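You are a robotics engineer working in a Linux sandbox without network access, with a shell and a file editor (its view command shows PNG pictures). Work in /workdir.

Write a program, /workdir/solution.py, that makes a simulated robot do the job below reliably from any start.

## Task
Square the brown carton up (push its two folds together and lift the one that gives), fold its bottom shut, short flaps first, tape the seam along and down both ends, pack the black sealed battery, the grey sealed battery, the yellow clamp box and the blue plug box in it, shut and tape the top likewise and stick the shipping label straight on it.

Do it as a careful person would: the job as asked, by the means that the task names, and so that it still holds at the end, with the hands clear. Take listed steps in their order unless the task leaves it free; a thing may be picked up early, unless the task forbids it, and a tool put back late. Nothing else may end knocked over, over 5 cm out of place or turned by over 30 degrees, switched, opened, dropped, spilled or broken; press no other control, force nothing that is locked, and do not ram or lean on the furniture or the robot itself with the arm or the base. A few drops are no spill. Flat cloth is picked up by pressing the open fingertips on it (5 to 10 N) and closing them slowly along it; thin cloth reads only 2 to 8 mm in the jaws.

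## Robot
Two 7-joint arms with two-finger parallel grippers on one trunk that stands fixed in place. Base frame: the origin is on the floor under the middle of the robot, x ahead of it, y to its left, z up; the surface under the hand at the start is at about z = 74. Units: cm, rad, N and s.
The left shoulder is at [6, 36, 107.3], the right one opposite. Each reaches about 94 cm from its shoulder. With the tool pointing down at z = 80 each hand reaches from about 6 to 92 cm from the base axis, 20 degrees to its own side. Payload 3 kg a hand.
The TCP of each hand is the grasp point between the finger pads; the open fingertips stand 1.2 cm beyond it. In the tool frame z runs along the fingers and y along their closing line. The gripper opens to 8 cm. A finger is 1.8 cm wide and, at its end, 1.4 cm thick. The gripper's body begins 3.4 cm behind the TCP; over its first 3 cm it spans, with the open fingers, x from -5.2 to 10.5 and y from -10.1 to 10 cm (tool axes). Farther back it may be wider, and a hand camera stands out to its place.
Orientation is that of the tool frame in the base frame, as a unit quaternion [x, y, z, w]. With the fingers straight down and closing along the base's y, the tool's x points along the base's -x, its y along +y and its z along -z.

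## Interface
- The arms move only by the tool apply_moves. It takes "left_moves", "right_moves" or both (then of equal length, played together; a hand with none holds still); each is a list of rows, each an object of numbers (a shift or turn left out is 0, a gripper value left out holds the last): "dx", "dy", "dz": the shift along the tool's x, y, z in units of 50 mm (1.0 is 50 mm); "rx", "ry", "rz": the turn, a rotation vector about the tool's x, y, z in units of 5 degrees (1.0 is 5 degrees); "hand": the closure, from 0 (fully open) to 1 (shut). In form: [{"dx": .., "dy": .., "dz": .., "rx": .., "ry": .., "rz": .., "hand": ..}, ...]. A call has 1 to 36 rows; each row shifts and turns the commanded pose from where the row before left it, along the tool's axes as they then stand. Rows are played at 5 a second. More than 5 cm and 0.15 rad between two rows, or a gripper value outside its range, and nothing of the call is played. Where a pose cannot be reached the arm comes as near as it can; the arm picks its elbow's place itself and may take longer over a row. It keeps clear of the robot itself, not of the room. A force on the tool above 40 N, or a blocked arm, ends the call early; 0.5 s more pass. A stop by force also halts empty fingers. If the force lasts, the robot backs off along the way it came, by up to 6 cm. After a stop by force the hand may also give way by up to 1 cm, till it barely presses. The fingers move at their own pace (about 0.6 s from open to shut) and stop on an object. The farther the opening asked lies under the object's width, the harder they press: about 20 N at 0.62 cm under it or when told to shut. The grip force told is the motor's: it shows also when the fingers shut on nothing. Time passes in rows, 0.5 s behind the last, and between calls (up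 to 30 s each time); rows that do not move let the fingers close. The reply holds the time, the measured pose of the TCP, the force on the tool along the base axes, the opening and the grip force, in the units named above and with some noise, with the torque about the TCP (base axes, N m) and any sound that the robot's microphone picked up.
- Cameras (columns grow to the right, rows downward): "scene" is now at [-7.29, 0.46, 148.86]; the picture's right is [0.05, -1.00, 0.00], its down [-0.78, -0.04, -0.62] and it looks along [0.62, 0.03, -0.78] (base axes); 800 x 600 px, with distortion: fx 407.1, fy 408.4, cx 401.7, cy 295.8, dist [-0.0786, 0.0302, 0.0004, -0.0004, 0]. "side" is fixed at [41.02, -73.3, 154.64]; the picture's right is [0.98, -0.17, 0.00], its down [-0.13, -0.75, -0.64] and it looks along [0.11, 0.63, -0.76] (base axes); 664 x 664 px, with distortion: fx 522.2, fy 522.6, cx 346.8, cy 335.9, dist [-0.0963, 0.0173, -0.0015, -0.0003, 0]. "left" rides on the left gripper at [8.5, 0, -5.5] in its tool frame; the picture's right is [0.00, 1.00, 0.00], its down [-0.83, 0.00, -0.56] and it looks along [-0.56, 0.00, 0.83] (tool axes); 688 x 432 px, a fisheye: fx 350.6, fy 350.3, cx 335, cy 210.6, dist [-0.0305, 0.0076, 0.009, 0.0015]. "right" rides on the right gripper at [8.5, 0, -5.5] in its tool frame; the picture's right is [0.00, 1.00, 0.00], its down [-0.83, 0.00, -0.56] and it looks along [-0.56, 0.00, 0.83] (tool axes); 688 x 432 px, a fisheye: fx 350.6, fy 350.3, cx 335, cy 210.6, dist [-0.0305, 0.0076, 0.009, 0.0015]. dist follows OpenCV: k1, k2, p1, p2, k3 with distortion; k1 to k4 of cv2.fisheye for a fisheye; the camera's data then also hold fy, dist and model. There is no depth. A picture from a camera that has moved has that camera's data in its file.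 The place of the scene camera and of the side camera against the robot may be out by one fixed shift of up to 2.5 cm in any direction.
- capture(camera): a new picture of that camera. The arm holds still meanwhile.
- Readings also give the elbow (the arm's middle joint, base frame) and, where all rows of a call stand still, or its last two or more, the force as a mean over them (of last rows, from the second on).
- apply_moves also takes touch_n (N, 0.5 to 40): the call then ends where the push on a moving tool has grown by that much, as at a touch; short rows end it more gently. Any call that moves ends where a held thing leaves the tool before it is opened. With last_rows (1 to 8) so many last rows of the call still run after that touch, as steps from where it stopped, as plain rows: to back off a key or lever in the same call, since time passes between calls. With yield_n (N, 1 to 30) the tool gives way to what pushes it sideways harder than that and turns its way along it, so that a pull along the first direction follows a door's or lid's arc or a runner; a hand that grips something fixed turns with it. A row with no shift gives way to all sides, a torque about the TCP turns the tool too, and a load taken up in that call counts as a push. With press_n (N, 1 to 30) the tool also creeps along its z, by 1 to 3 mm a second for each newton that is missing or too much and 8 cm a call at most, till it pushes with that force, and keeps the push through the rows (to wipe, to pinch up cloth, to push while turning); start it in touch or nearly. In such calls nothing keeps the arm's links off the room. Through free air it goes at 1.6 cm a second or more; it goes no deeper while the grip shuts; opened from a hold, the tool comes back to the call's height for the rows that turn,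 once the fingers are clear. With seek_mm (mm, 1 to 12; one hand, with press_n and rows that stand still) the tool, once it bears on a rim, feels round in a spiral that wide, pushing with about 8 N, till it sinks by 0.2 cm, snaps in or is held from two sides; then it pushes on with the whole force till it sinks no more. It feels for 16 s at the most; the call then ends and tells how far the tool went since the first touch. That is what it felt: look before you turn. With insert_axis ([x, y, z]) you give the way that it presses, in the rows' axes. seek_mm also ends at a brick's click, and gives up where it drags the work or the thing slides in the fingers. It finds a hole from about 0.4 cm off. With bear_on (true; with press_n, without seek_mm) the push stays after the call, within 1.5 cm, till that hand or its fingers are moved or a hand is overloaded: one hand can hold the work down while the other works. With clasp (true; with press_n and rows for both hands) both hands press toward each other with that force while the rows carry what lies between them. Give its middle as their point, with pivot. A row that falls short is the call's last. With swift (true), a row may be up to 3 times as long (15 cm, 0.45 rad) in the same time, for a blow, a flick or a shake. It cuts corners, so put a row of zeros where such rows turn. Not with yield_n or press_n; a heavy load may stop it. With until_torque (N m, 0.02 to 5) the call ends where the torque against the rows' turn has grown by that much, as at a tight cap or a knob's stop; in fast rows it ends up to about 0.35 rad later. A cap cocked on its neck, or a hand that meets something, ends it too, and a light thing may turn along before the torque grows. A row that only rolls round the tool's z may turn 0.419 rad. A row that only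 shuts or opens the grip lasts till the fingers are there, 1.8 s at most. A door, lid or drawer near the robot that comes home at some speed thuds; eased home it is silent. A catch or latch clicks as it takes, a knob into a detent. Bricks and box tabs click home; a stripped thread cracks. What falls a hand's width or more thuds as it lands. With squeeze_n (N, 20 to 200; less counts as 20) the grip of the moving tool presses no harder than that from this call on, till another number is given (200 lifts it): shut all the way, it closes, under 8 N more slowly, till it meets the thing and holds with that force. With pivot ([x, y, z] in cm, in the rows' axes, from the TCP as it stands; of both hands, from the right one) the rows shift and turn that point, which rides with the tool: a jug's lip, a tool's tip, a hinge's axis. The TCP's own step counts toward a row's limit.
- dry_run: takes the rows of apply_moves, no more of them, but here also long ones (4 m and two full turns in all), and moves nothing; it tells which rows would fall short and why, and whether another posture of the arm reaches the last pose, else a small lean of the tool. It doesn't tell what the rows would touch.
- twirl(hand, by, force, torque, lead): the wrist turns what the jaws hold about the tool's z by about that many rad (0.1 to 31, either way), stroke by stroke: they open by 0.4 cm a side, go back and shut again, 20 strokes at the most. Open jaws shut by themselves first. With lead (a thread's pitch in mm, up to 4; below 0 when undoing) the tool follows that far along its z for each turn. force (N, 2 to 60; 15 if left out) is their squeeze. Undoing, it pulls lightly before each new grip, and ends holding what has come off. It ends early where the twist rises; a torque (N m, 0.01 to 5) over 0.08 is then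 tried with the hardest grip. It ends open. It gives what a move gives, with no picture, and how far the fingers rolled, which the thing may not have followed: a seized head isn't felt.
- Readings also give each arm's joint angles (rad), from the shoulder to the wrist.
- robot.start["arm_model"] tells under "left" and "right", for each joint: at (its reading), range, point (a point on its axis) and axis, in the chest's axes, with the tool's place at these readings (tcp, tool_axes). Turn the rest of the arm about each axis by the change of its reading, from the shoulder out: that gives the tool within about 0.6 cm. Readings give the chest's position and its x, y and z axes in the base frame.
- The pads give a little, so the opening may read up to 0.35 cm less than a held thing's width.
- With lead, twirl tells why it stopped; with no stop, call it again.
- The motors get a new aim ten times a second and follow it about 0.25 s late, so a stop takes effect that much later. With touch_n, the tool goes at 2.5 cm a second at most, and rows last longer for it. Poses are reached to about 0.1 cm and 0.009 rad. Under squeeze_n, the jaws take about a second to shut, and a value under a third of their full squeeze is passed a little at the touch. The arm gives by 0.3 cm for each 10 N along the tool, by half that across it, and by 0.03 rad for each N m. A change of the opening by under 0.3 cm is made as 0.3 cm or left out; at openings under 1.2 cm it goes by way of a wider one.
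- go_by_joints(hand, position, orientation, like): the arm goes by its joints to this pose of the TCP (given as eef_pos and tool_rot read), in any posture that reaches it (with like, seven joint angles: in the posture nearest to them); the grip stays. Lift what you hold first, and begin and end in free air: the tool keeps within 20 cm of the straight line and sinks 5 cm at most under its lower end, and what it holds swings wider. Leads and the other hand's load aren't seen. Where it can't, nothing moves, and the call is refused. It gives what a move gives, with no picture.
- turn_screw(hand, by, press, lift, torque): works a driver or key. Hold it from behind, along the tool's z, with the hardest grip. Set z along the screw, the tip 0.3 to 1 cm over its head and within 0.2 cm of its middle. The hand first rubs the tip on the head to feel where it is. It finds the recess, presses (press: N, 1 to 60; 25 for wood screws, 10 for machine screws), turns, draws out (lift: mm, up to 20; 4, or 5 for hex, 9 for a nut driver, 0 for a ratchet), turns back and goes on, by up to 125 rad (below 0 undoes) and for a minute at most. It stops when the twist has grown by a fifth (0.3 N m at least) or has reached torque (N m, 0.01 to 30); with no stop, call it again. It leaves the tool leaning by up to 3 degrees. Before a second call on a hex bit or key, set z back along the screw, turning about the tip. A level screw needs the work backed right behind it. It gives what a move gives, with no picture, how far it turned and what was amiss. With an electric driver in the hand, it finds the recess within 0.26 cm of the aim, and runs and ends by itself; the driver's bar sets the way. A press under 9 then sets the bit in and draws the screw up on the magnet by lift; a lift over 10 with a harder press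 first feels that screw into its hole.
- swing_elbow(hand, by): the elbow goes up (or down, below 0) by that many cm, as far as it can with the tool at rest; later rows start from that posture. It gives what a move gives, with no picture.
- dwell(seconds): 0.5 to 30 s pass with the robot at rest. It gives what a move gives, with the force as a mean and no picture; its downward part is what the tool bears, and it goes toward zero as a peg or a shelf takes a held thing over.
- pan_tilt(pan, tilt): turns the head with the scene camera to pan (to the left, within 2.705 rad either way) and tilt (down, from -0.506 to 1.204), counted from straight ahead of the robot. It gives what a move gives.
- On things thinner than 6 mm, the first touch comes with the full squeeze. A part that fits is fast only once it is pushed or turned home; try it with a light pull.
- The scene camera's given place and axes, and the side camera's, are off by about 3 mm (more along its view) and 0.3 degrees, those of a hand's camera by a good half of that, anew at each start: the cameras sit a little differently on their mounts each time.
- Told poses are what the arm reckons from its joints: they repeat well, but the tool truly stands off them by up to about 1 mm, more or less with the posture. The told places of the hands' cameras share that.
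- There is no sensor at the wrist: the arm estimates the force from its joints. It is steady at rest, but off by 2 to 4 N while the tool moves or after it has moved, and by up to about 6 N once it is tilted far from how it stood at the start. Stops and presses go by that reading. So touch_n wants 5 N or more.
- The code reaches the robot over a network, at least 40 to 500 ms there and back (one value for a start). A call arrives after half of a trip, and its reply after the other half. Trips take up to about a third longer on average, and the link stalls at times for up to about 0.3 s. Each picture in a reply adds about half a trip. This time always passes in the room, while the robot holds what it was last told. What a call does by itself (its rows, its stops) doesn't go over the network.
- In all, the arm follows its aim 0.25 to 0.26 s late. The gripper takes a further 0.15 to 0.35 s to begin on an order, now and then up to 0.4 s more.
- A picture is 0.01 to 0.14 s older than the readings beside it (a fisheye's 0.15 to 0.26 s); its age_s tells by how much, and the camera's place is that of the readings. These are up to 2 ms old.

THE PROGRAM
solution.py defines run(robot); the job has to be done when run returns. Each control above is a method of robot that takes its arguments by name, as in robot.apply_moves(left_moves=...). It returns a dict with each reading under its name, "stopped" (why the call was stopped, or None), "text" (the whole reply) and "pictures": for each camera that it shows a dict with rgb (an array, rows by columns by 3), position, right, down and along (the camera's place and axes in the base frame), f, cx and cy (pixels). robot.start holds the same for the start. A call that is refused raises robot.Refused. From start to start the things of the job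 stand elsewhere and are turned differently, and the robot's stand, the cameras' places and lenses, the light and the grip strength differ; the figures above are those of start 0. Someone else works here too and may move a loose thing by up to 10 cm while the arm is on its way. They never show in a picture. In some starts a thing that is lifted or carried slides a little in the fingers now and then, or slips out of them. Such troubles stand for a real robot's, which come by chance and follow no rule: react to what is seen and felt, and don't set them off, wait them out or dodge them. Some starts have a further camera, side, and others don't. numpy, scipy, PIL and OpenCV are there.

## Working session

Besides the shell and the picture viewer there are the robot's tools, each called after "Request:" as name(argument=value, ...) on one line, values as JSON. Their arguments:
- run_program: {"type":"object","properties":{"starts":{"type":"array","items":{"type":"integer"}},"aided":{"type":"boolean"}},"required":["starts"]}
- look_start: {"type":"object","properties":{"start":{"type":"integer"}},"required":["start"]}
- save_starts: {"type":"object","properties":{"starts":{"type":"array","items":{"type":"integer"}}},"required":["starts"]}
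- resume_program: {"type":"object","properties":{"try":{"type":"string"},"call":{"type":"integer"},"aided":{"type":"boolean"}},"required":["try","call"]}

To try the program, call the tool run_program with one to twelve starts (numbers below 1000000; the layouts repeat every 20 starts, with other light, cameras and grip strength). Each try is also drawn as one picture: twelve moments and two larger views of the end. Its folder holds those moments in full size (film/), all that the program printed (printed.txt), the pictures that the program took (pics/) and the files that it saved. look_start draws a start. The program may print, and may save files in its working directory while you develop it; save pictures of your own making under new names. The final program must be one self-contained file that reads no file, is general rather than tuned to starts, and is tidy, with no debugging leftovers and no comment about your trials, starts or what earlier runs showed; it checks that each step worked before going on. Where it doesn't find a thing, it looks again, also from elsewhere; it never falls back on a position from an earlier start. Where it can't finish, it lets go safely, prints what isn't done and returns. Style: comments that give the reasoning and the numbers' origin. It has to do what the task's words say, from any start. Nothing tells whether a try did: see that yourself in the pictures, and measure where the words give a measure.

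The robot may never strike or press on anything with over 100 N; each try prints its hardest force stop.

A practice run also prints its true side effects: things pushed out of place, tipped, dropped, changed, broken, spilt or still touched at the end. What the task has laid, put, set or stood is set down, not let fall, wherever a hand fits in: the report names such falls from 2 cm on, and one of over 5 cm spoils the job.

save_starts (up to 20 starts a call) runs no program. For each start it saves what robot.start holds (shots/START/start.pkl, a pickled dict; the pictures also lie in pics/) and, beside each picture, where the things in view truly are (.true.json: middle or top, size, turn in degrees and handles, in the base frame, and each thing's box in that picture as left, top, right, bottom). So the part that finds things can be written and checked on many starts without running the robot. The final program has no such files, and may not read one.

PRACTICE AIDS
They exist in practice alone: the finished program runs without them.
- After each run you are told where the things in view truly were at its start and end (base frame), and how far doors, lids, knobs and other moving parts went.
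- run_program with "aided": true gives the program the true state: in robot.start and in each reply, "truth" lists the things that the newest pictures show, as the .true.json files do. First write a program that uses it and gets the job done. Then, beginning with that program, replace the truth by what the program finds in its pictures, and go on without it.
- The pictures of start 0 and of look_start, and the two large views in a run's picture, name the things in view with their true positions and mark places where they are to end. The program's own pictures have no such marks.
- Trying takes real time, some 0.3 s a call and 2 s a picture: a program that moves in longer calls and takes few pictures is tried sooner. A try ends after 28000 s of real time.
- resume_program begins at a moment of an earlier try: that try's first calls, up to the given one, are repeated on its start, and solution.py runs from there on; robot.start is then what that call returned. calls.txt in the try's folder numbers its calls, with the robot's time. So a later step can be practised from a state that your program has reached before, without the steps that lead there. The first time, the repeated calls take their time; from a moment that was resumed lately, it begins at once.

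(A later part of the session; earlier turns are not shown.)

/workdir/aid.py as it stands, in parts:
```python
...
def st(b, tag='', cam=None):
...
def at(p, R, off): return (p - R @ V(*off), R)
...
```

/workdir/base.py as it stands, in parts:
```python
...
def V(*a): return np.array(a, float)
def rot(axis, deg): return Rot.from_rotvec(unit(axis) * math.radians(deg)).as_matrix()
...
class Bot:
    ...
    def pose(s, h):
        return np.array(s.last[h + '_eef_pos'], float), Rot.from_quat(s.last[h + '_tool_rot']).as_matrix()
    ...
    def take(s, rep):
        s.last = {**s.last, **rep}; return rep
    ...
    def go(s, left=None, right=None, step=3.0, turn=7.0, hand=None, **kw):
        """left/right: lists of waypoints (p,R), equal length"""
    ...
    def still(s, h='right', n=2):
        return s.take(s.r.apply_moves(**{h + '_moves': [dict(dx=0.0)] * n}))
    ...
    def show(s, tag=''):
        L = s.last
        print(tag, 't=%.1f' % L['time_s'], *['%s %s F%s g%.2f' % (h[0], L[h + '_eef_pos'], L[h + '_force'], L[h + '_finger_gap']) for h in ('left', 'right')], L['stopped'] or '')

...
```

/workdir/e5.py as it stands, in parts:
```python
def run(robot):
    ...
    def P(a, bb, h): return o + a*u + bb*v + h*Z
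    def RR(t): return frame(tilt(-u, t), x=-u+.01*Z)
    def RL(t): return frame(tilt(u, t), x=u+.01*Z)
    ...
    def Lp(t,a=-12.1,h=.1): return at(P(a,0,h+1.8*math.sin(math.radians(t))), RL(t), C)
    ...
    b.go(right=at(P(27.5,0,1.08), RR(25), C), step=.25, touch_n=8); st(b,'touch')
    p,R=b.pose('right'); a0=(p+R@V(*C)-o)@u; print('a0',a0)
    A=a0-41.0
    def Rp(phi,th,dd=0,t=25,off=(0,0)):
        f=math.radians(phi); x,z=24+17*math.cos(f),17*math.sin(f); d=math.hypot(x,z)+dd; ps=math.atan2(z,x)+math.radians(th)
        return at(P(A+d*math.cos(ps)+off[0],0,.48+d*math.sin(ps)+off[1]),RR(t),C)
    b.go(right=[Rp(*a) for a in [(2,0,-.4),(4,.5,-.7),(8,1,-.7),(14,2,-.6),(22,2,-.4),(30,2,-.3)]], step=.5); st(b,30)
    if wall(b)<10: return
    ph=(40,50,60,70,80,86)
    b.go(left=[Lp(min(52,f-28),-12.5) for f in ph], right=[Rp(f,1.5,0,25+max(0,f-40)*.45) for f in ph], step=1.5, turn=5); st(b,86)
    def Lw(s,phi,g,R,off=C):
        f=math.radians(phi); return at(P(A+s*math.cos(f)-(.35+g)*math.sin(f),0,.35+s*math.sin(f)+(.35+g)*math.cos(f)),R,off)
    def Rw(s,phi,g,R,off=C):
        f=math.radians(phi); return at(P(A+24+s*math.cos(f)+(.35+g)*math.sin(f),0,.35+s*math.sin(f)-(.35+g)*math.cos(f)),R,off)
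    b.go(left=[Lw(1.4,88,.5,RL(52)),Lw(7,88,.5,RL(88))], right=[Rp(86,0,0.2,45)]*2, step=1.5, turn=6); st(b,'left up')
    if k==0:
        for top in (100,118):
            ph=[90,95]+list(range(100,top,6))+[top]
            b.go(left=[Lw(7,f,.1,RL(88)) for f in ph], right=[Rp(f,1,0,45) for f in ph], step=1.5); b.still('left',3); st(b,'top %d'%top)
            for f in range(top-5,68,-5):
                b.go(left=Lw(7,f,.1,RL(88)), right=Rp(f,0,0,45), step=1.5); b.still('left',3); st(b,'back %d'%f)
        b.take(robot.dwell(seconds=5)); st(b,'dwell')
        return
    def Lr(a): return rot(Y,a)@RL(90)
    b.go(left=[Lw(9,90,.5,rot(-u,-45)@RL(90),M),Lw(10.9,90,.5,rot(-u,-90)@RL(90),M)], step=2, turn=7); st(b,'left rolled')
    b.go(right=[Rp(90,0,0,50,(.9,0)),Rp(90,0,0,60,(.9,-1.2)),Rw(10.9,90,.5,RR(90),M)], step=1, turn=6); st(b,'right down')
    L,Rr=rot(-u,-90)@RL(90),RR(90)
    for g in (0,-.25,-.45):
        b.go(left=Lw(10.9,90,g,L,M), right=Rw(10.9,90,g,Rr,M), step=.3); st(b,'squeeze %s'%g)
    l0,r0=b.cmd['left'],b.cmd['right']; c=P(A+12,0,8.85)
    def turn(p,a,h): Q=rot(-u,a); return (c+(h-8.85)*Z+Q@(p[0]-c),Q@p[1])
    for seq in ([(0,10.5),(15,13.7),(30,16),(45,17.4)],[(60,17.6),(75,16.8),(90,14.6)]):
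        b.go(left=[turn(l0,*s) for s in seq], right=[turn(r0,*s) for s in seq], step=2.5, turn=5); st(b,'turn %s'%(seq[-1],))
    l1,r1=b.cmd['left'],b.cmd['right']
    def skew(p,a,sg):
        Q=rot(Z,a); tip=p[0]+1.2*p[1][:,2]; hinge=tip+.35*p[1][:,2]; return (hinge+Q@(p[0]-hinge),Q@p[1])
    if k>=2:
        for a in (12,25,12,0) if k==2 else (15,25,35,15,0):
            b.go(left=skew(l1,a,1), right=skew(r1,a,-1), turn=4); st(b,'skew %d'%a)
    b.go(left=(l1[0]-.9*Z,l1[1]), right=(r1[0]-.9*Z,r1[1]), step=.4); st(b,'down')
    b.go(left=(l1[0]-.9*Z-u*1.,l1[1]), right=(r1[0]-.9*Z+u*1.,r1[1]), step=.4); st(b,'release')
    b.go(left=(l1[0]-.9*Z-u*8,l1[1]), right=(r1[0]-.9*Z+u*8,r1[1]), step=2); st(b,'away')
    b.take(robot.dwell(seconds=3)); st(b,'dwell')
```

```bash
cd /workdir; for d in $(ls -d runs/* | tail -4); do echo == $d; cut -c1-150 $d/log.txt; done
```

```text
== runs/013_start13
touch C[36.8, 7.1, 74.2] y-91 t0 lw=2 rw=2 | [0.1, -0.7, 0.6] [0.8, -2.1, 1.0] stopped in row 8 (right hand): the force on the to
a0 28.466174067141885
30 C[36.8, 7.2, 74.6] y-91 t2 lw=30 rw=30 | [-2.0, 5.3, 2.2] [1.3, -6.6, -0.1] 
86 C[36.8, 7.3, 75.0] y-91 t2 lw=88 rw=88 | [1.5, 3.6, -0.4] [-0.4, -6.9, 0.8] 
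left up C[36.9, 8.6, 78.0] y-91 t17 lw=95 rw=95 | [2.3, 3.4, 20.6] [2.0, -2.4, 0.0] 
top 100 C[36.7, 9.1, 77.9] y-91 t18 lw=110 rw=110 | [3.8, -6.9, 23.4] [0.4, -3.1, 0.5] 
back 95 C[36.8, 8.9, 77.8] y-91 t18 lw=104 rw=104 | [2.6, 1.5, 22.0] [0.8, -1.1, 1.5] 
back 90 C[36.8, 8.5, 77.8] y-91 t17 lw=100 rw=101 | [3.6, 7.2, 20.1] [2.0, -2.6, 0.3] 
back 85 C[36.9, 7.9, 77.8] y-91 t18 lw=97 rw=97 | [2.8, 6.3, 20.1] [1.7, -3.2, 1.9] 
back 80 C[36.8, 7.4, 77.8] y-91 t18 lw=94 rw=94 | [3.5, 10.2, 19.9] [0.6, -2.2, 5.3] 
back 75 C[36.9, 7.0, 77.7] y-91 t17 lw=90 rw=90 | [2.9, 11.8, 22.8] [1.2, -3.8, 7.0] 
back 70 C[36.9, 6.5, 77.7] y-91 t17 lw=86 rw=86 | [2.2, 16.5, 25.5] [1.1, -6.6, 12.4] 
top 118 C[36.9, 8.0, 75.7] y-91 t7 lw=120 rw=120 | [3.0, 0.6, 1.6] [0.5, -4.5, 1.8] 
back 113 C[36.9, 7.9, 75.4] y-91 t6 lw=116 rw=116 | [3.3, 1.2, 32.7] [1.4, -2.9, 1.6] 
back 108 C[37.0, 7.8, 75.2] y-91 t5 lw=111 rw=111 | [4.0, 3.9, 26.1] [1.6, -4.3, 1.1] 
back 103 C[36.9, 7.6, 74.9] y-91 t4 lw=105 rw=105 | [3.2, 6.5, 24.9] [0.1, -2.5, 2.1] 
back 98 C[36.9, 7.1, 74.2] y-91 t0 lw=98 rw=98 | [2.4, 7.0, 21.8] [1.2, -2.1, 1.6] 
back 93 C[36.9, 7.0, 74.2] y-91 t0 lw=94 rw=94 | [3.1, 5.7, 21.4] [0.8, -0.9, 1.2] 
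back 88 C[36.9, 7.0, 74.2] y-91 t0 lw=89 rw=89 | [4.2, 4.7, 20.4] [1.4, -1.3, 1.3] 
back 83 C[36.9, 7.0, 74.2] y-91 t0 lw=84 rw=84 | [3.7, 4.7, 21.7] [-0.9, -0.5, 4.0] 
back 78 C[36.9, 7.0, 74.2] y-91 t0 lw=79 rw=79 | [2.4, 6.0, 22.6] [0.3, -1.7, 1.3] 
back 73 C[36.9, 6.9, 74.2] y-91 t0 lw=74 rw=74 | [2.0, 6.7, 22.4] [2.5, -2.4, 2.5] 
dwell C[36.9, 6.9, 74.2] y-91 t0 lw=74 rw=74 | [1.9, 5.8, 22.7] [2.6, -3.2, 2.7] 
== runs/013_start33
touch C[36.7, 7.2, 74.2] y-91 t0 lw=2 | [0.7, -0.2, -0.8] [0.9, 0.2, 0.3] stopped in row 8 (right hand): the force on the to
a0 28.369602128193907
30 C[36.7, 7.2, 74.5] y-91 t2 lw=31 | [4.3, 2.5, -1.5] [-0.2, -5.7, -0.2] 
86 C[36.5, 7.0, 74.9] y-91 t3 lw=90 | [0.5, 2.6, -2.5] [0.2, -3.7, -0.4] 
left up C[36.8, 8.6, 77.8] y-91 t18 lw=96 | [4.2, 3.5, 17.7] [2.0, -2.2, -0.9] 
left rolled C[33.6, 10.3, 81.9] y-80 t39 fbf=1 lw=95 | [3.8, -0.2, -4.6] [2.3, -2.3, 0.7] 
right down C[33.7, 9.9, 82.0] y-82 t40 fbf=1 lw=40 | [3.7, 0.6, -4.3] [0.1, -1.0, 0.3] stopped in row 5 (right hand): the force on the to
squeeze 0 C[33.6, 11.2, 78.7] y-84 t22 fbf=1 lw=30 | [2.7, 0.8, -1.9] [-1.4, 0.2, -1.7] 
squeeze -0.25 C[33.6, 11.1, 78.8] y-84 t23 fbf=1 lw=30 | [3.2, 0.8, -2.6] [-0.3, -2.0, -0.2] 
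squeeze -0.45 C[33.6, 11.1, 78.8] y-84 t23 fbf=1 lw=30 | [3.2, 0.1, -3.5] [0.4, -0.3, -1.8] 
turn (45, 17.4) C[33.7, 9.8, 81.9] y-83 t40 fbf=1 lw=39 | [3.2, -1.2, -0.8] [0.7, 1.7, -3.3] 
turn (90, 14.6) C[33.9, 12.8, 74.8] y-86 t3 lw=15 | [3.1, 0.3, -4.1] [-1.4, -1.0, -1.9] 
down C[33.8, 12.8, 74.9] y-86 t4 lw=12 | [1.9, -0.1, -3.6] [-0.8, 1.1, -1.4] 
release C[33.8, 12.8, 74.6] y-86 t2 lw=11 | [1.4, 0.8, -2.5] [0.7, 0.2, -0.6] 
away C[33.8, 12.8, 74.2] y-86 t0 lw=9 | [2.6, 1.6, -3.4] [-0.1, 1.7, -1.7] 
dwell C[33.8, 12.8, 74.2] y-86 t0 lw=9 | [2.7, 1.6, -2.8] [0.1, 1.3, -1.8] 
== runs/013_start53
touch C[36.7, 7.2, 74.2] y-91 t0 lw=2 rw=2 | [0.1, 1.7, -1.1] [-1.4, 1.2, -0.2] stopped in row 9 (right hand): the force on the to
a0 28.354832474589077
30 C[36.8, 7.2, 74.5] y-91 t2 lw=30 rw=30 | [0.1, 3.8, -2.4] [-1.3, -3.1, 0.0] 
86 C[36.4, 7.0, 75.0] y-91 t2 lw=90 rw=90 | [0.1, -0.1, -2.2] [-2.3, 0.0, 0.4] 
left up C[36.8, 9.4, 74.2] y-91 t0 lw=75 rw=75 | [0.7, -0.8, 16.0] [-0.6, 0.8, 1.7] 
left rolled C[39.5, 8.8, 74.3] y-100 t1 lw=79 rw=79 | [-4.2, 1.1, -3.0] [-1.7, -2.1, 6.8] 
right down C[39.4, 8.7, 74.2] y-100 t0 lbf=1 lw=81 rw=81 | [-3.0, -0.3, -1.0] [0.2, 3.7, 1.0] stopped in row 5 (right hand): the force on the to
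squeeze 0 C[39.7, 8.4, 74.2] y-98 t0 lbf=1 lw=84 rw=84 | [-2.6, 4.0, -1.0] [-2.7, -0.1, 5.1] 
squeeze -0.25 C[39.8, 8.0, 74.2] y-98 t0 lbf=1 lw=86 rw=86 | [-1.6, 6.6, -0.2] [-1.1, -2.2, 5.2] 
squeeze -0.45 C[39.8, 8.0, 74.2] y-98 t0 lbf=1 lw=86 rw=86 | [-4.1, 11.8, 1.6] [-0.3, -5.1, 6.7] 
turn (45, 17.4) C[33.4, 7.5, 82.7] y-97 t40 lbf=1 lw=91 rw=91 | [-4.0, 6.2, 0.2] [1.1, -6.3, -0.7] 
turn (90, 14.6) C[32.6, 7.9, 81.3] y-101 t36 lbf=1 lw=95 rtf=1 rw=95 | [-8.1, 15.2, 8.2] [-1.9, -8.3, 13.5] 
skew 12 C[32.8, 7.6, 81.3] y-100 t35 ftf=6 lbf=1 lw=95 rtf=1 rw=95 | [-6.7, 27.0, 8.1] [-3.3, -17.8, 14.2] 
skew 25 C[33.9, 7.3, 80.7] y-99 t29 ftf=3 lbf=1 ltf=-1 lw=94 rtf=1 rw=94 | [0.0, 1.8, -0.5] [-1.2, 2.8, 0.4] stopped in row 4 (left hand): the force o
skew 12 C[34.0, 5.7, 80.5] y-98 t28 ftf=5 lbf=1 ltf=-1 lw=104 rw=104 | [-6.7, 24.5, 3.9] [4.2, -22.5, -1.0] 
skew 0 C[34.0, 6.6, 80.5] y-99 t28 ftf=5 lbf=1 ltf=-1 lw=100 rw=100 | [-4.0, 14.7, 2.6] [2.0, -15.0, -2.6] 
down C[34.0, 6.8, 79.8] y-100 t26 ftf=5 lbf=1 ltf=-1 lw=98 rtf=1 rw=98 | [-4.5, 20.4, 3.1] [-5.2, -18.9, 22.0] 
release C[34.3, 7.5, 79.5] y-100 t24 ftf=5 lbf=1 ltf=-1 lw=93 rw=93 | [0.1, -0.5, -2.0] [-1.2, 2.6, 0.8] 
away C[35.5, 11.1, 74.2] y-83 t0 lbf=1 ltf=-1 lw=41 rw=41 | [0.2, -3.7, -2.1] [-1.0, 6.0, 1.6] 
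dwell C[35.5, 11.1, 74.2] y-83 t0 lbf=1 ltf=-1 lw=41 rw=41 | [0.1, -3.7, -2.1] [-1.3, 5.6, 1.4] 
== runs/013_start73
touch C[36.8, 7.3, 74.2] y-91 t0 lw=2 rw=2 | [0.2, 0.8, 0.0] [-0.6, -1.5, 0.7] stopped in row 9 (right hand): the force on the to
a0 28.284199076144347
30 C[36.8, 7.3, 74.5] y-91 t1 lw=31 rw=31 | [0.5, 3.4, -0.9] [0.0, -5.7, 0.6] 
86 C[36.8, 7.0, 75.0] y-91 t2 lw=90 rw=90 | [0.7, 2.2, -0.3] [-0.7, -5.2, 1.9] 
left up C[36.9, 8.8, 78.0] y-91 t17 lw=95 rw=95 | [1.8, 5.7, 17.7] [-0.1, -1.8, 1.1] 
left rolled C[35.3, 11.1, 78.6] y-87 t22 lw=29 rw=29 | [-0.8, -1.9, 1.0] [0.4, -1.3, 0.7] 
right down C[35.3, 11.1, 78.6] y-87 t22 lw=29 rw=29 | [0.1, -0.8, 0.3] [-1.5, -3.2, 2.4] 
squeeze 0 C[35.3, 11.1, 78.7] y-87 t22 lw=29 rw=29 | [0.1, -0.6, 2.2] [0.1, -3.9, 1.0] 
squeeze -0.25 C[35.4, 11.0, 78.7] y-87 t22 lw=29 rw=29 | [-0.1, -0.6, 1.9] [0.2, -3.5, 2.3] 
squeeze -0.45 C[35.4, 11.0, 78.8] y-87 t23 lw=29 rw=29 | [-0.1, -0.3, 0.8] [0.6, -3.6, 2.0] 
turn (45, 17.4) C[35.1, 12.2, 76.3] y-86 t10 lw=29 rw=29 | [-1.2, -0.7, 1.4] [-0.6, -2.3, 1.1] 
turn (90, 14.6) C[35.4, 12.8, 74.5] y-89 t1 lw=13 rw=13 | [0.3, -0.9, 2.5] [-0.6, -2.5, 1.8] 
skew 15 C[35.2, 12.7, 74.2] y-88 t0 lw=11 rw=11 | [1.0, -0.9, 1.1] [-0.5, -2.1, 1.5] 
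skew 25 C[35.2, 12.7, 74.2] y-88 t0 lw=11 rw=11 | [2.0, 0.0, 0.9] [-1.4, -2.2, 0.2] 
skew 35 C[35.2, 12.7, 74.2] y-88 t0 lw=11 rw=11 | [2.2, -0.2, 0.1] [-0.2, -1.8, 1.9] 
skew 15 C[35.2, 12.7, 74.2] y-88 t0 lw=11 rw=11 | [0.9, -0.3, 1.5] [-0.6, -2.8, 2.2] 
skew 0 C[35.2, 12.7, 74.2] y-88 t0 lw=11 rw=11 | [-0.8, -1.9, 2.3] [0.9, -2.6, 1.1] 
down C[35.2, 12.7, 74.5] y-88 t1 lw=9 rw=9 | [1.2, -1.5, 3.1] [-0.7, -2.9, 2.7] 
release C[35.2, 12.7, 74.2] y-88 t0 lw=8 rw=8 | [-0.4, -2.0, 0.8] [-0.5, -1.4, 1.7] 
away C[35.2, 12.7, 74.2] y-88 t0 lw=8 rw=8 | [0.2, -2.9, 1.4] [-0.1, -1.9, 2.9] 
dwell C[35.2, 12.7, 74.2] y-88 t0 lw=8 rw=8 | [0.2, -2.8, 1.5] [0.4, -1.9, 2.7] 
```

```bash
cd /workdir; python3 - <<'E'
s=open('e5.py').read()
a=s.index("    ph=(40,50,60"); e=s.index("    l0,r0=b.cmd")
s=s[:a]+'''    ph=(40,50,60,70,80,86)
    b.go(left=[Lp(min(52,f-28),-12.5) for f in ph], right=[Rp(f,1.,0,15-max(0,f-40)*.2) for f in ph], step=1.5, turn=5); st(b,86)
    b.go(right=Rp(86,0,0,6)); st(b,'pre')
    b.go(right=[b.cmd['right']]*4, press_n=8, bear_on=True); st(b,'press'); b.show()
    def Lw(s,phi,g,R,off=C):
        f=math.radians(phi); return at(P(A+s*math.cos(f)-(.35+g)*math.sin(f),0,.35+s*math.sin(f)+(.35+g)*math.cos(f)),R,off)
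    def Rw(s,phi,g,R,off=C):
        f=math.radians(phi); return at(P(A+24+s*math.cos(f)+(.35+g)*math.sin(f),0,.35+s*math.sin(f)-(.35+g)*math.cos(f)),R,off)
    L,Rr=rot(-u,-90)@RL(90),RR(90)
    b.go(left=[Lp(52,-14),Lp(52,-15,10),Lw(14,90,13 if k<3 else 3,L,M)], step=3, turn=7); st(b,'left away')
    b.cmd['right']=b.pose('right'); p0,R0=b.cmd['right']
    def arc(f): return (p0+17*(math.cos(math.radians(f))-math.cos(math.radians(87)))*u+17*(math.sin(math.radians(f))-math.sin(math.radians(87)))*Z,R0)
    if k<3:
        top=(110,125,138)[k]
        for ph in ([90,93,96,100],list(range(103,top,3))+[top],list(range(top-3,100,-3))+[100],[97,94,92,90]):
            b.go(right=[arc(f) for f in ph], step=1.5, press_n=7); b.still('right',3); st(b,'at %d'%ph[-1])
        p,R=b.pose('right'); b.go(right=(p+.6*Z,R),step=.2); st(b,'lift'); b.go(right=(p+2.6*Z,R),step=.5); st(b,'lift')
        for i in range(3): b.take(robot.dwell(seconds=3)); st(b,'dwell')
        return
    b.go(right=[arc(f) for f in (88,90)], press_n=7,bear_on=True); st(b,90)
    b.go(left=[Lw(10.9,90,2,L,M),Lw(10.9,90,.1,L,M)], step=1); st(b,'left in')
    b.cmd['right']=b.pose('right'); p,R=b.cmd['right']; E=p+R@V(.55,0,1.2)+.2*Z
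    b.go(right=[at(E,RR(t),(.55,0,1.2)) for t in (6,30,60,90)], turn=6); st(b,'rolled')
    b.go(right=[Rw(10.9,90,.1,Rr,M)], step=1, turn=6); st(b,'right down')
    for g in (0,-.25,-.45):
        b.go(left=Lw(10.9,90,g,L,M), right=Rw(10.9,90,g,Rr,M), step=.3); st(b,'squeeze %s'%g)
'''+s[e:]
s=s.replace('RR(25)','RR(15)').replace('t=25','t=15').replace('if k>=2:','if 0:')
open('e6.py','w').write(s)
E
cat base.py camlib.py aid.py e6.py > solution.py
```

```text
(no output)
```

Request:
run_program(starts=[13,33,53,73], aided=true)

```text
start 13: the program ran to its end; ended at 47 s after 21 calls; force stops 1, the hardest at 40 N; side effects: none; picture: runs/014_start13/film.png
truly, at the start (base frame, cm): brown carton middle [36.8, 6.6, 74.2], turned -91.0 degrees; black sealed battery middle [50.5, 41.9, 76.9], turned 51.0 degrees; brown carton inside top [32.3, 6.7, 82.8], turned -91.0 degrees; grey sealed battery middle [60.7, 35.0, 76.9], turned 50.0 degrees; yellow clamp box middle [38.6, 38.9, 76.0], turned 98.0 degrees; blue plug box middle [64.2, 11.9, 76.2], turned 13.0 degrees; shipping label middle [60.5, -35.0, 81.5], turned -90.0 degrees; brown carton back top flap middle [45.8, -10.5, 75.2], turned to 0.0 degrees (shut 90.0, open 0.0); carton leaflet middle [82.9, -10.0, 87.3], turned -90.0 degrees; brown carton front top flap middle [46.2, 6.4, 74.2], turned to 0.0 degrees (shut 90.0, open 0.0); brown carton right top flap middle [45.4, -14.1, 74.5], turned to -0.0 degrees (shut 90.0, open 0.0); brown carton left top flap middle [45.8, 10.0, 74.9], turned to 0.0 degrees (shut 90.0, open 0.0); brown carton back wall middle [36.4, -10.4, 75.2], turned to 178.0 degrees (shut 90.0, open 0.0); brown carton right wall middle [36.4,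 -13.9, 74.5], turned to 2.0 degrees (shut 90.0, open 0.0); brown carton left wall middle [36.8, 10.1, 74.9], turned to 2.0 degrees (shut 90.0, open 0.0); label feeder middle [63.1, -35.0, 77.7], turned -90.0 degrees
truly, at the end (base frame, cm): brown carton middle [36.7, 1.5, 74.2], turned -91.0 degrees; black sealed battery middle [50.5, 41.9, 76.9], turned 51.0 degrees; brown carton inside top [32.3, 1.6, 82.8], turned -91.0 degrees; grey sealed battery middle [60.7, 35.0, 76.9], turned 50.0 degrees; yellow clamp box middle [38.6, 38.9, 76.0], turned 98.0 degrees; blue plug box middle [64.2, 11.9, 76.2], turned 13.0 degrees; shipping label middle [60.5, -35.0, 81.5], turned -90.0 degrees; brown carton back wall middle [36.6, -7.8, 88.8], turned to 123.2 degrees (shut 90.0, open 0.0); brown carton back bottom flap middle [27.2, -7.6, 88.8], turned to 0.0 degrees (shut 90.0, open 0.0); brown carton back top flap middle [45.9, -7.9, 88.8], turned to 0.1 degrees (shut 90.0, open 0.0); brown carton right wall middle [36.4, -15.3, 81.4], turned to 56.8 degrees (shut 90.0, open 0.0); brown carton right bottom flap middle [27.5, -15.1, 81.4], turned to -0.0 degrees (shut 90.0, open 0.0); brown carton right top flap middle [45.4, -15.4, 81.4], turned to -0.0 degrees (shut 90.0, open 0.0); brown carton left wall middle [36.8, 9.0, 81.6], turned to 56.8 degrees (shut 90.0, open 0.0); brown carton left bottom flap middle [27.8, 9.2, 81.6], turned to 0.0 degrees (shut 90.0, open 0.0); brown carton left top flap middle [45.8, 8.9, 81.6], turned to 0.0 degrees (shut 90.0, open 0.0)
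truly, parts that move: brown carton back top flap turns from 90 (shut) to 0 (open) degrees: 0 at the start, 0 to 0.1 on the way, 0.1 at the end; brown carton front top flap turns from 90 (shut) to 0 (open) degrees: 0 at the start, 0 to 0 on the way, 0 at the end; brown carton right top flap turns from 90 (shut) to 0 (open) degrees: -0 at the start, -0 to -0 on the way, -0 at the end; brown carton left top flap turns from 90 (shut) to 0 (open) degrees: 0 at the start, 0 to 0 on the way, 0 at the end; brown carton back wall turns from 90 (shut) to 0 (open) degrees: 178 at the start, 54.2 to 178 on the way, 123.2 at the end; brown carton right wall turns from 90 (shut) to 0 (open) degrees: 2 at the start, 2 to 125.8 on the way, 56.8 at the end; brown carton left wall turns from 90 (shut) to 0 (open) degrees: 2 at the start, 2 to 125.8 on the way, 56.8 at the end; brown carton left bottom flap turns from 90 (shut) to 0 (open) degrees: 0 at the start, 0 to 0 on the way, 0 at the end

start 33: the program ran to its end; ended at 51 s after 21 calls; force stops 0; side effects: none; picture: runs/014_start33/film.png
truly, at the start (base frame, cm): brown carton middle [36.8, 6.6, 74.2], turned -91.0 degrees; black sealed battery middle [50.5, 41.9, 76.9], turned 51.0 degrees; brown carton inside top [32.3, 6.7, 82.8], turned -91.0 degrees; grey sealed battery middle [60.7, 35.0, 76.9], turned 50.0 degrees; yellow clamp box middle [38.6, 38.9, 76.0], turned 98.0 degrees; blue plug box middle [64.2, 11.9, 76.2], turned 13.0 degrees; shipping label middle [60.5, -35.0, 81.5], turned -90.0 degrees; brown carton back top flap middle [45.8, -10.5, 75.2], turned to 0.0 degrees (shut 90.0, open 0.0); brown carton back wall middle [36.4, -10.4, 75.2], turned to 178.0 degrees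 (shut 90.0, open 0.0); brown carton front top flap middle [46.2, 6.4, 74.2], turned to 0.0 degrees (shut 90.0, open 0.0); carton leaflet middle [82.9, -10.0, 87.3], turned -90.0 degrees; brown carton left top flap middle [45.8, 10.0, 74.9], turned to 0.0 degrees (shut 90.0, open 0.0); label feeder middle [63.1, -35.0, 77.7], turned -90.0 degrees; brown carton left wall middle [36.8, 10.1, 74.9], turned to 2.0 degrees (shut 90.0, open 0.0); brown carton back bottom flap middle [27.1, -10.2, 75.2], turned to 0.0 degrees (shut 90.0, open 0.0); brown carton left bottom flap middle [27.8, 10.3, 74.9], turned to 0.0 degrees (shut 90.0, open 0.0)
truly, at the end (base frame, cm): brown carton middle [37.0, 2.0, 74.2], turned -91.0 degrees; black sealed battery middle [50.5, 41.9, 76.9], turned 51.0 degrees; brown carton inside top [32.6, 2.1, 82.8], turned -91.0 degrees; grey sealed battery middle [60.7, 35.0, 76.9], turned 50.0 degrees; yellow clamp box middle [38.6, 38.9, 76.0], turned 98.0 degrees; blue plug box middle [64.2, 11.9, 76.2], turned 13.0 degrees; shipping label middle [60.5, -35.0, 81.5], turned -90.0 degrees; brown carton back wall middle [36.9, -6.8, 89.1], turned to 121.3 degrees (shut 90.0, open 0.0); brown carton back bottom flap middle [27.5, -6.6, 89.1], turned to 0.0 degrees (shut 90.0, open 0.0); brown carton back top flap middle [46.3, -6.9, 89.1], turned to 0.0 degrees (shut 90.0, open 0.0); brown carton right bottom flap middle [27.7, -14.4, 81.5], turned to -0.0 degrees (shut 90.0, open 0.0); brown carton left wall middle [37.2, 9.8, 81.7], turned to 58.7 degrees (shut 90.0, open 0.0); brown carton left bottom flap middle [28.2, 10.0, 81.7], turned to 0.0 degrees (shut 90.0, open 0.0); brown carton left top flap middle [46.2, 9.6, 81.7], turned to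 0.0 degrees (shut 90.0, open 0.0); brown carton front bottom flap middle [27.7, 2.2, 74.2], turned to 0.2 degrees (shut 90.0, open 0.0); brown carton front top flap middle [46.4, 1.9, 74.2], turned to 0.1 degrees (shut 90.0, open 0.0)
truly, parts that move: brown carton back top flap turns from 90 (shut) to 0 (open) degrees: 0 at the start, 0 to 0 on the way, 0 at the end; brown carton back wall turns from 90 (shut) to 0 (open) degrees: 178 at the start, 60.6 to 178 on the way, 121.3 at the end; brown carton front top flap turns from 90 (shut) to 0 (open) degrees: 0 at the start, 0 to 0.1 on the way, 0.1 at the end; brown carton left top flap turns from 90 (shut) to 0 (open) degrees: 0 at the start, 0 to 0 on the way, 0 at the end; brown carton left wall turns from 90 (shut) to 0 (open) degrees: 2 at the start, 2 to 119.4 on the way, 58.7 at the end; brown carton back bottom flap turns from 90 (shut) to 0 (open) degrees: 0 at the start, 0 to 0 on the way, 0 at the end; brown carton left bottom flap turns from 90 (shut) to 0 (open) degrees: 0 at the start, 0 to 0 on the way, 0 at the end; brown carton front bottom flap turns from 90 (shut) to 0 (open) degrees: 0 at the start, 0 to 0.2 on the way, 0.2 at the end

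start 53: the program ran to its end; ended at 50 s after 21 calls; force stops 0; side effects: none; picture: runs/014_start53/film.png
truly, at the start (base frame, cm): brown carton middle [36.8, 6.6, 74.2], turned -91.0 degrees; black sealed battery middle [50.5, 41.9, 76.9], turned 51.0 degrees; brown carton inside top [32.3, 6.7, 82.8], turned -91.0 degrees; grey sealed battery middle [60.7, 35.0, 76.9], turned 50.0 degrees; yellow clamp box middle [38.6, 38.9, 76.0], turned 98.0 degrees; blue plug box middle [64.2, 11.9, 76.2], turned 13.0 degrees; shipping label middle [60.5, -35.0, 81.5], turned -90.0 degrees; brown carton back top flap middle [45.8, -10.5, 75.2], turned to 0.0 degrees (shut 90.0, open 0.0); brown carton front top flap middle [46.2, 6.4, 74.2], turned to 0.0 degrees (shut 90.0, open 0.0); brown carton right top flap middle [45.4, -14.1, 74.5], turned to -0.0 degrees (shut 90.0, open 0.0); brown carton left top flap middle [45.8, 10.0, 74.9], turned to 0.0 degrees (shut 90.0, open 0.0); brown carton left wall middle [36.8, 10.1, 74.9], turned to 2.0 degrees (shut 90.0, open 0.0); brown carton back wall middle [36.4, -10.4, 75.2], turned to 178.0 degrees (shut 90.0, open 0.0); carton leaflet middle [82.9, -10.0, 87.3], turned -90.0 degrees; brown carton right wall middle [36.4, -13.9, 74.5], turned to 2.0 degrees (shut 90.0, open 0.0); brown carton left bottom flap middle [27.8, 10.3, 74.9], turned to 0.0 degrees (shut 90.0, open 0.0)
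truly, at the end (base frame, cm): brown carton middle [36.4, -0.8, 74.2], turned -86.0 degrees; black sealed battery middle [50.5, 41.9, 76.9], turned 51.0 degrees; brown carton inside top [31.9, -1.0, 82.8], turned -86.0 degrees; grey sealed battery middle [60.7, 35.0, 76.9], turned 50.0 degrees; yellow clamp box middle [38.6, 38.9, 76.0], turned 98.0 degrees; blue plug box middle [64.2, 11.9, 76.2], turned 13.0 degrees; shipping label middle [60.5, -35.0, 81.5], turned -90.0 degrees; brown carton back wall middle [36.7, -4.8, 91.1], turned to 103.9 degrees (shut 90.0, open 0.0); brown carton back bottom flap middle [27.3, -5.4, 91.1], turned to 0.0 degrees (shut 90.0, open 0.0); brown carton back top flap middle [46.0, -4.2, 91.1], turned to 0.0 degrees (shut 90.0, open 0.0); brown carton right wall middle [37.3, -14.9, 82.6], turned to 76.1 degrees (shut 90.0, open 0.0); brown carton right bottom flap middle [28.3, -15.5, 82.6], turned to -0.0 degrees (shut 90.0, open 0.0); brown carton right top flap middle [46.3, -14.4, 82.6], turned to -0.0 degrees (shut 90.0, open 0.0); brown carton left wall middle [35.7, 9.4, 82.7], turned to 76.1 degrees (shut 90.0, open 0.0); brown carton left bottom flap middle [26.8, 8.8, 82.7], turned to -0.0 degrees (shut 90.0, open 0.0); brown carton left top flap middle [44.7, 10.0, 82.7], turned to -0.0 degrees (shut 90.0, open 0.0)
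truly, parts that move: brown carton back top flap turns from 90 (shut) to 0 (open) degrees: 0 at the start, 0 to 0 on the way, 0 at the end; brown carton front top flap turns from 90 (shut) to 0 (open) degrees: 0 at the start, 0 to 0.1 on the way, 0.1 at the end; brown carton right top flap turns from 90 (shut) to 0 (open) degrees: -0 at the start, -0 to -0 on the way, -0 at the end; brown carton left top flap turns from 90 (shut) to 0 (open) degrees: 0 at the start, 0 to 0 on the way, -0 at the end; brown carton left wall turns from 90 (shut) to 0 (open) degrees: 2 at the start, 2 to 130.2 on the way, 76.1 at the end; brown carton back wall turns from 90 (shut) to 0 (open) degrees: 178 at the start, 49.8 to 178 on the way, 103.9 at the end; brown carton right wall turns from 90 (shut) to 0 (open) degrees: 2 at the start, 2 to 130.2 on the way, 76.1 at the end; brown carton left bottom flap turns from 90 (shut) to 0 (open) degrees: 0 at the start, 0 to 0 on the way, -0 at the end

start 73: the program ran to its end; ended at 53 s after 21 calls; force stops 3, the hardest at 71 N; side effects: none; picture: runs/014_start73/film.png
truly, at the start (base frame, cm): brown carton middle [36.8, 6.6, 74.2], turned -91.0 degrees; black sealed battery middle [50.5, 41.9, 76.9], turned 51.0 degrees; brown carton inside top [32.3, 6.7, 82.8], turned -91.0 degrees; grey sealed battery middle [60.7, 35.0, 76.9], turned 50.0 degrees; yellow clamp box middle [38.6, 38.9, 76.0], turned 98.0 degrees; blue plug box middle [64.2, 11.9, 76.2], turned 13.0 degrees; shipping label middle [60.5, -35.0, 81.5], turned -90.0 degrees; brown carton back top flap middle [45.8, -10.5, 75.2], turned to 0.0 degrees (shut 90.0, open 0.0); brown carton right top flap middle [45.4, -14.1, 74.5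], turned to -0.0 degrees (shut 90.0, open 0.0); brown carton back wall middle [36.4, -10.4, 75.2], turned to 178.0 degrees (shut 90.0, open 0.0); brown carton right wall middle [36.4, -13.9, 74.5], turned to 2.0 degrees (shut 90.0, open 0.0); brown carton front top flap middle [46.2, 6.4, 74.2], turned to 0.0 degrees (shut 90.0, open 0.0); brown carton left top flap middle [45.8, 10.0, 74.9], turned to 0.0 degrees (shut 90.0, open 0.0); brown carton back bottom flap middle [27.1, -10.2, 75.2], turned to 0.0 degrees (shut 90.0, open 0.0); brown carton left wall middle [36.8, 10.1, 74.9], turned to 2.0 degrees (shut 90.0, open 0.0); brown carton right bottom flap middle [27.4, -13.7, 74.5], turned to -0.0 degrees (shut 90.0, open 0.0)
truly, at the end (base frame, cm): brown carton middle [36.7, 10.4, 74.2], turned -91.0 degrees; black sealed battery middle [50.5, 41.9, 76.9], turned 51.0 degrees; brown carton inside top [32.2, 10.5, 82.8], turned -91.0 degrees; grey sealed battery middle [60.7, 35.0, 76.9], turned 50.0 degrees; yellow clamp box middle [38.6, 38.1, 76.0], turned 93.0 degrees; blue plug box middle [64.2, 11.9, 76.2], turned 13.0 degrees; shipping label middle [60.5, -35.0, 81.5], turned -90.0 degrees; brown carton right wall middle [36.4, -10.1, 75.5], turned to 8.8 degrees (shut 90.0, open 0.0); brown carton back wall middle [36.4, -6.4, 77.2], turned to 171.2 degrees (shut 90.0, open 0.0); brown carton right top flap middle [45.4, -10.2, 75.5], turned to -0.0 degrees (shut 90.0, open 0.0); brown carton back top flap middle [45.8, -6.5, 77.2], turned to 0.0 degrees (shut 90.0, open 0.0); brown carton right bottom flap middle [27.4, -9.9, 75.5], turned to -0.0 degrees (shut 90.0, open 0.0); brown carton back bottom flap middle [27.1, -6.3, 77.2], turned to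 0.0 degrees (shut 90.0, open 0.0); brown carton left wall middle [36.8, 14.0, 75.9], turned to 8.8 degrees (shut 90.0, open 0.0); brown carton left top flap middle [45.7, 13.9, 75.8], turned to 0.4 degrees (shut 90.0, open 0.0); brown carton left bottom flap middle [27.8, 14.2, 75.9], turned to 0.0 degrees (shut 90.0, open 0.0)
truly, parts that move: brown carton back top flap turns from 90 (shut) to 0 (open) degrees: 0 at the start, 0 to 0 on the way, 0 at the end; brown carton right top flap turns from 90 (shut) to 0 (open) degrees: -0 at the start, -0 to -0 on the way, -0 at the end; brown carton back wall turns from 90 (shut) to 0 (open) degrees: 178 at the start, 127.7 to 178 on the way, 171.2 at the end; brown carton right wall turns from 90 (shut) to 0 (open) degrees: 2 at the start, 2 to 52.3 on the way, 8.8 at the end; brown carton front top flap turns from 90 (shut) to 0 (open) degrees: 0 at the start, 0 to 0.1 on the way, 0.1 at the end; brown carton left top flap turns from 90 (shut) to 0 (open) degrees: 0 at the start, 0 to 0.4 on the way, 0.4 at the end; brown carton back bottom flap turns from 90 (shut) to 0 (open) degrees: 0 at the start, 0 to 0 on the way, 0 at the end; brown carton left wall turns from 90 (shut) to 0 (open) degrees: 2 at the start, 2 to 52.3 on the way, 8.8 at the end
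```

```bash
cd /workdir; for d in $(ls -d runs/* | tail -4); do echo == $d; cut -c1-150 $d/log.txt; done
```

```text
== runs/014_start13
touch C[36.7, 7.1, 74.2] y-91 t0 lw=2 rw=2 | [0.9, -1.5, 0.5] [1.0, -1.3, 1.1] stopped in row 7 (right hand): the force on the to
a0 28.470959295351662
30 C[36.7, 7.2, 74.5] y-91 t2 lw=30 rw=30 | [-0.7, 3.1, 0.1] [0.4, -6.5, -0.3] 
86 C[36.8, 7.3, 74.9] y-91 t0 lw=62 rw=62 | [0.5, 0.7, -1.0] [0.4, -2.9, 1.4] stopped in row 11 (left hand): the force on the to
pre C[36.5, -3.6, 76.4] y-91 t2 lw=120 rw=120 | [1.1, 8.3, -1.0] [1.0, -10.6, 1.9] 
press C[36.5, -4.5, 76.7] y-91 t1 lw=125 rw=125 | [0.2, 8.3, -1.2] [1.1, -8.8, 1.9] 
 t=17.1 l [37.06, 20.83, 75.5] F[0.2, 8.3, -1.2] g6.40 r [36.52, -7.27, 92.06] F[1.1, -8.8, 1.9] g6.40 
left away C[36.6, 0.8, 74.2] y-91 t0 lw=108 rw=108 | [3.3, -1.1, 2.0] [-0.7, 1.1, 7.9] 
at 100 C[36.7, 3.0, 74.2] y-91 t0 lw=113 rw=113 | [4.0, -0.5, 1.9] [0.4, -2.1, 4.0] 
at 110 C[36.7, 5.2, 74.2] y-91 t0 lw=116 rw=116 | [3.9, 0.2, 1.5] [0.3, -2.4, 0.4] 
at 100 C[36.7, 2.9, 74.2] y-91 t0 lw=115 rw=115 | [3.3, -0.7, 1.8] [1.5, 2.6, 6.5] 
at 90 C[36.7, 1.2, 74.2] y-91 t0 lw=110 rw=110 | [3.3, -0.8, 2.0] [0.8, 3.4, 8.8] 
lift C[36.7, 1.5, 74.2] y-91 t0 lw=108 rw=108 | [3.4, -0.2, 2.8] [2.3, 0.3, -0.2] 
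lift C[36.7, 1.5, 74.2] y-91 t0 lw=61 rw=61 | [3.4, -0.1, 2.8] [0.1, -2.0, -0.2] 
dwell C[36.7, 1.5, 74.2] y-91 t0 lw=56 rw=56 | [3.4, -0.1, 2.8] [0.1, -2.0, -0.3] 
dwell C[36.7, 1.5, 74.2] y-91 t0 lw=56 rw=56 | [3.4, -0.1, 2.8] [0.0, -2.2, -0.4] 
dwell C[36.7, 1.5, 74.2] y-91 t0 lw=56 rw=56 | [3.3, -0.1, 2.8] [0.2, -2.1, -0.4] 
== runs/014_start33
touch C[36.7, 7.1, 74.2] y-91 t0 lw=2 | [0.0, -1.3, 0.0] [0.4, 0.7, -0.3] stopped in row 8 (right hand): the force on the to
a0 28.38520110084175
30 C[36.7, 7.2, 74.4] y-91 t1 lw=31 | [1.6, 3.3, -1.1] [-0.2, -6.0, 0.0] 
86 C[36.6, 7.3, 75.0] y-91 t2 lw=88 | [3.8, 3.5, -0.2] [-1.0, -3.4, 0.0] 
pre C[36.7, 7.3, 74.8] y-90 t3 lw=88 | [4.6, 1.5, 0.1] [-2.7, -0.4, 0.6] 
press C[36.8, 7.3, 74.7] y-90 t3 lw=88 | [5.4, 1.3, 0.0] [-3.1, -2.0, 7.9] 
 t=18.7 l [37.05, 20.77, 75.55] F[5.4, 1.3, 0.0] g6.42 r [36.7, -6.97, 92.42] F[-3.1, -2.0, 7.9] g6.42 
left away C[36.8, 7.3, 74.2] y-90 t0 lw=85 | [3.5, 0.8, -5.0] [-2.9, -3.3, 9.8] 
at 100 C[36.8, 7.3, 74.2] y-90 t0 lw=98 | [3.8, 1.3, -3.9] [-1.5, -2.8, 3.4] 
at 125 C[37.0, 8.2, 74.2] y-91 t0 lw=119 | [2.6, 2.8, -3.3] [0.6, -1.2, 1.7] 
at 100 C[37.0, 2.4, 74.2] y-91 t0 lw=117 | [4.7, 0.7, -3.9] [-1.0, 3.3, 4.9] 
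at 90 C[37.1, 2.0, 74.2] y-91 t0 lw=107 | [4.9, 0.7, -3.4] [0.1, 6.1, 15.1] 
lift C[37.1, 2.0, 74.2] y-91 t0 lw=106 | [2.3, 1.8, -2.3] [4.0, 1.4, 2.8] 
lift C[37.0, 2.0, 74.2] y-91 t0 lw=61 | [2.4, 1.8, -1.7] [1.1, -1.5, -0.2] 
dwell C[37.0, 2.0, 74.2] y-91 t0 lw=58 | [2.4, 1.7, -1.6] [1.1, -1.5, -0.1] 
dwell C[37.0, 2.0, 74.2] y-91 t0 lw=58 | [2.5, 1.9, -1.6] [1.1, -1.6, -0.2] 
dwell C[37.0, 2.0, 74.2] y-91 t0 lw=58 | [2.4, 1.7, -1.6] [1.1, -1.6, -0.1] 
== runs/014_start53
touch C[36.8, 7.2, 74.2] y-91 t0 lw=2 rw=2 | [0.0, 2.1, 0.4] [-0.8, -0.1, -0.6] stopped in row 8 (right hand): the force on the to
a0 28.353949272034257
30 C[36.8, 7.3, 74.5] y-91 t2 lw=30 rw=30 | [-0.2, 5.1, -0.6] [-0.9, -3.6, -0.2] 
86 C[36.8, 7.1, 75.0] y-91 t2 lw=88 rw=88 | [-1.9, 0.2, -4.0] [-1.1, -5.1, 0.1] 
pre C[36.8, 7.3, 74.8] y-91 t3 lw=88 rw=88 | [-2.3, -1.6, -2.8] [-0.5, 0.5, 1.8] 
press C[36.8, 7.3, 74.8] y-91 t3 lw=88 rw=88 | [-1.8, -0.8, -3.5] [-3.0, -1.8, 8.7] 
 t=17.6 l [37.09, 20.9, 75.46] F[-1.8, -0.8, -3.5] g6.40 r [36.53, -6.91, 92.41] F[-3.0, -1.8, 8.7] g6.40 
left away C[36.9, 7.4, 74.2] y-91 t0 lw=85 rw=85 | [-1.6, -2.0, -2.4] [-2.2, -1.8, 8.6] 
at 100 C[36.9, 7.4, 74.2] y-91 t0 lw=98 rw=98 | [-0.5, -2.3, -2.4] [-1.5, -0.5, 7.8] 
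at 138 C[36.8, 8.4, 74.2] y-91 t0 lw=129 rw=129 | [-0.2, -2.5, -3.0] [-2.4, 1.0, 0.7] 
at 100 C[36.6, 0.1, 74.2] y-85 t0 lw=128 rw=128 | [-0.4, -3.8, -2.9] [-0.1, 2.3, 3.0] 
at 90 C[36.4, -0.7, 74.2] y-86 t0 lw=116 rw=116 | [-0.1, -4.0, -3.4] [-1.0, 2.3, 3.3] 
lift C[36.4, -0.8, 74.2] y-86 t0 lw=114 rw=114 | [0.3, -4.0, -3.4] [-1.0, 0.8, -0.2] 
lift C[36.4, -0.8, 74.2] y-86 t0 lw=81 rw=81 | [0.6, -4.3, -3.4] [-0.1, 0.6, -0.9] 
dwell C[36.4, -0.8, 74.2] y-86 t0 lw=76 rw=76 | [0.5, -4.2, -3.2] [-0.3, 0.6, -0.6] 
dwell C[36.4, -0.8, 74.2] y-86 t0 lw=76 rw=76 | [0.5, -4.2, -3.2] [-0.4, 0.8, -0.6] 
dwell C[36.4, -0.8, 74.2] y-86 t0 lw=76 rw=76 | [0.5, -4.2, -3.1] [-0.3, 0.6, -0.7] 
== runs/014_start73
touch C[36.8, 7.2, 74.2] y-91 t0 lw=2 rw=2 | [0.7, 0.5, -0.7] [0.0, -0.7, 1.2] stopped in row 8 (right hand): the force on the to
a0 28.348536619302408
30 C[36.8, 7.3, 74.5] y-91 t2 lw=30 rw=30 | [0.0, 3.9, -1.8] [-0.7, -4.4, 0.9] 
86 C[36.7, 7.4, 74.7] y-91 t2 lw=37 rw=37 | [1.4, 2.3, -0.2] [-0.2, -3.1, 1.1] stopped in row 4 (left hand): the force on the too
pre C[36.5, 7.6, 74.3] y-91 t1 lw=52 rw=52 | [2.2, 1.9, 2.3] [-1.5, -4.2, 1.1] stopped in row 4 (left hand): the force on the too
press C[36.5, 7.9, 74.2] y-90 t0 lw=52 rw=52 | [3.1, 5.3, 1.6] [-1.7, -6.6, 2.0] 
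 t=17.4 l [37.32, 20.82, 76.13] F[3.1, 5.3, 1.6] g6.40 r [36.32, -15.68, 88.76] F[-1.7, -6.6, 2.0] g6.40 
left away C[36.7, 10.4, 74.2] y-91 t0 lw=9 rw=9 | [0.6, -0.9, 0.6] [0.3, -0.7, 0.5] 
90 C[36.7, 10.4, 74.2] y-91 t0 lw=9 rw=9 | [0.6, -1.0, 1.1] [0.4, -1.5, 0.2] 
left in C[36.7, 10.4, 74.2] y-91 t0 lw=9 rw=9 | [-0.6, -0.8, 1.4] [1.2, -0.2, -0.2] stopped in row 5 (left hand): the force on the too
rolled C[36.7, 10.4, 74.2] y-91 t0 lw=9 rw=9 | [1.3, -0.6, 2.1] [-0.6, -3.0, 0.7] 
right down C[36.7, 10.4, 74.2] y-91 t0 lw=9 rw=9 | [-0.4, -0.5, 2.6] [-0.2, -3.8, 0.4] 
squeeze 0 C[36.7, 10.4, 74.2] y-91 t0 lw=9 rw=9 | [6.5, -4.0, 28.5] [0.3, -2.2, 1.2] 
squeeze -0.25 C[36.7, 10.4, 74.2] y-91 t0 lw=9 rw=9 | [5.1, -3.9, 27.6] [-0.6, -2.3, 0.9] 
squeeze -0.45 C[36.7, 10.4, 74.2] y-91 t0 lw=9 rw=9 | [4.6, -4.5, 26.4] [-0.2, -2.9, 0.6] 
turn (45, 17.4) C[36.7, 10.4, 74.2] y-91 t0 lw=9 rw=9 | [0.2, -1.9, -0.8] [-0.4, -2.8, 0.2] 
turn (90, 14.6) C[36.7, 10.4, 74.2] y-91 t0 lw=9 rw=9 | [0.5, -1.1, 2.8] [0.2, -2.3, 1.5] 
down C[36.7, 10.4, 74.2] y-91 t0 lw=8 rw=8 | [0.4, -1.2, 2.8] [-0.1, -2.7, 2.6] 
release C[36.7, 10.4, 74.2] y-91 t0 lw=8 rw=8 | [-0.3, -2.6, 1.8] [0.5, -1.4, 1.1] 
away C[36.7, 10.4, 74.2] y-91 t0 lw=8 rw=8 | [-1.3, -2.8, 1.4] [-0.7, -2.0, 2.3] 
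dwell C[36.7, 10.4, 74.2] y-91 t0 lw=8 rw=8 | [-1.2, -2.6, 1.3] [-0.4, -2.0, 2.3] 
```

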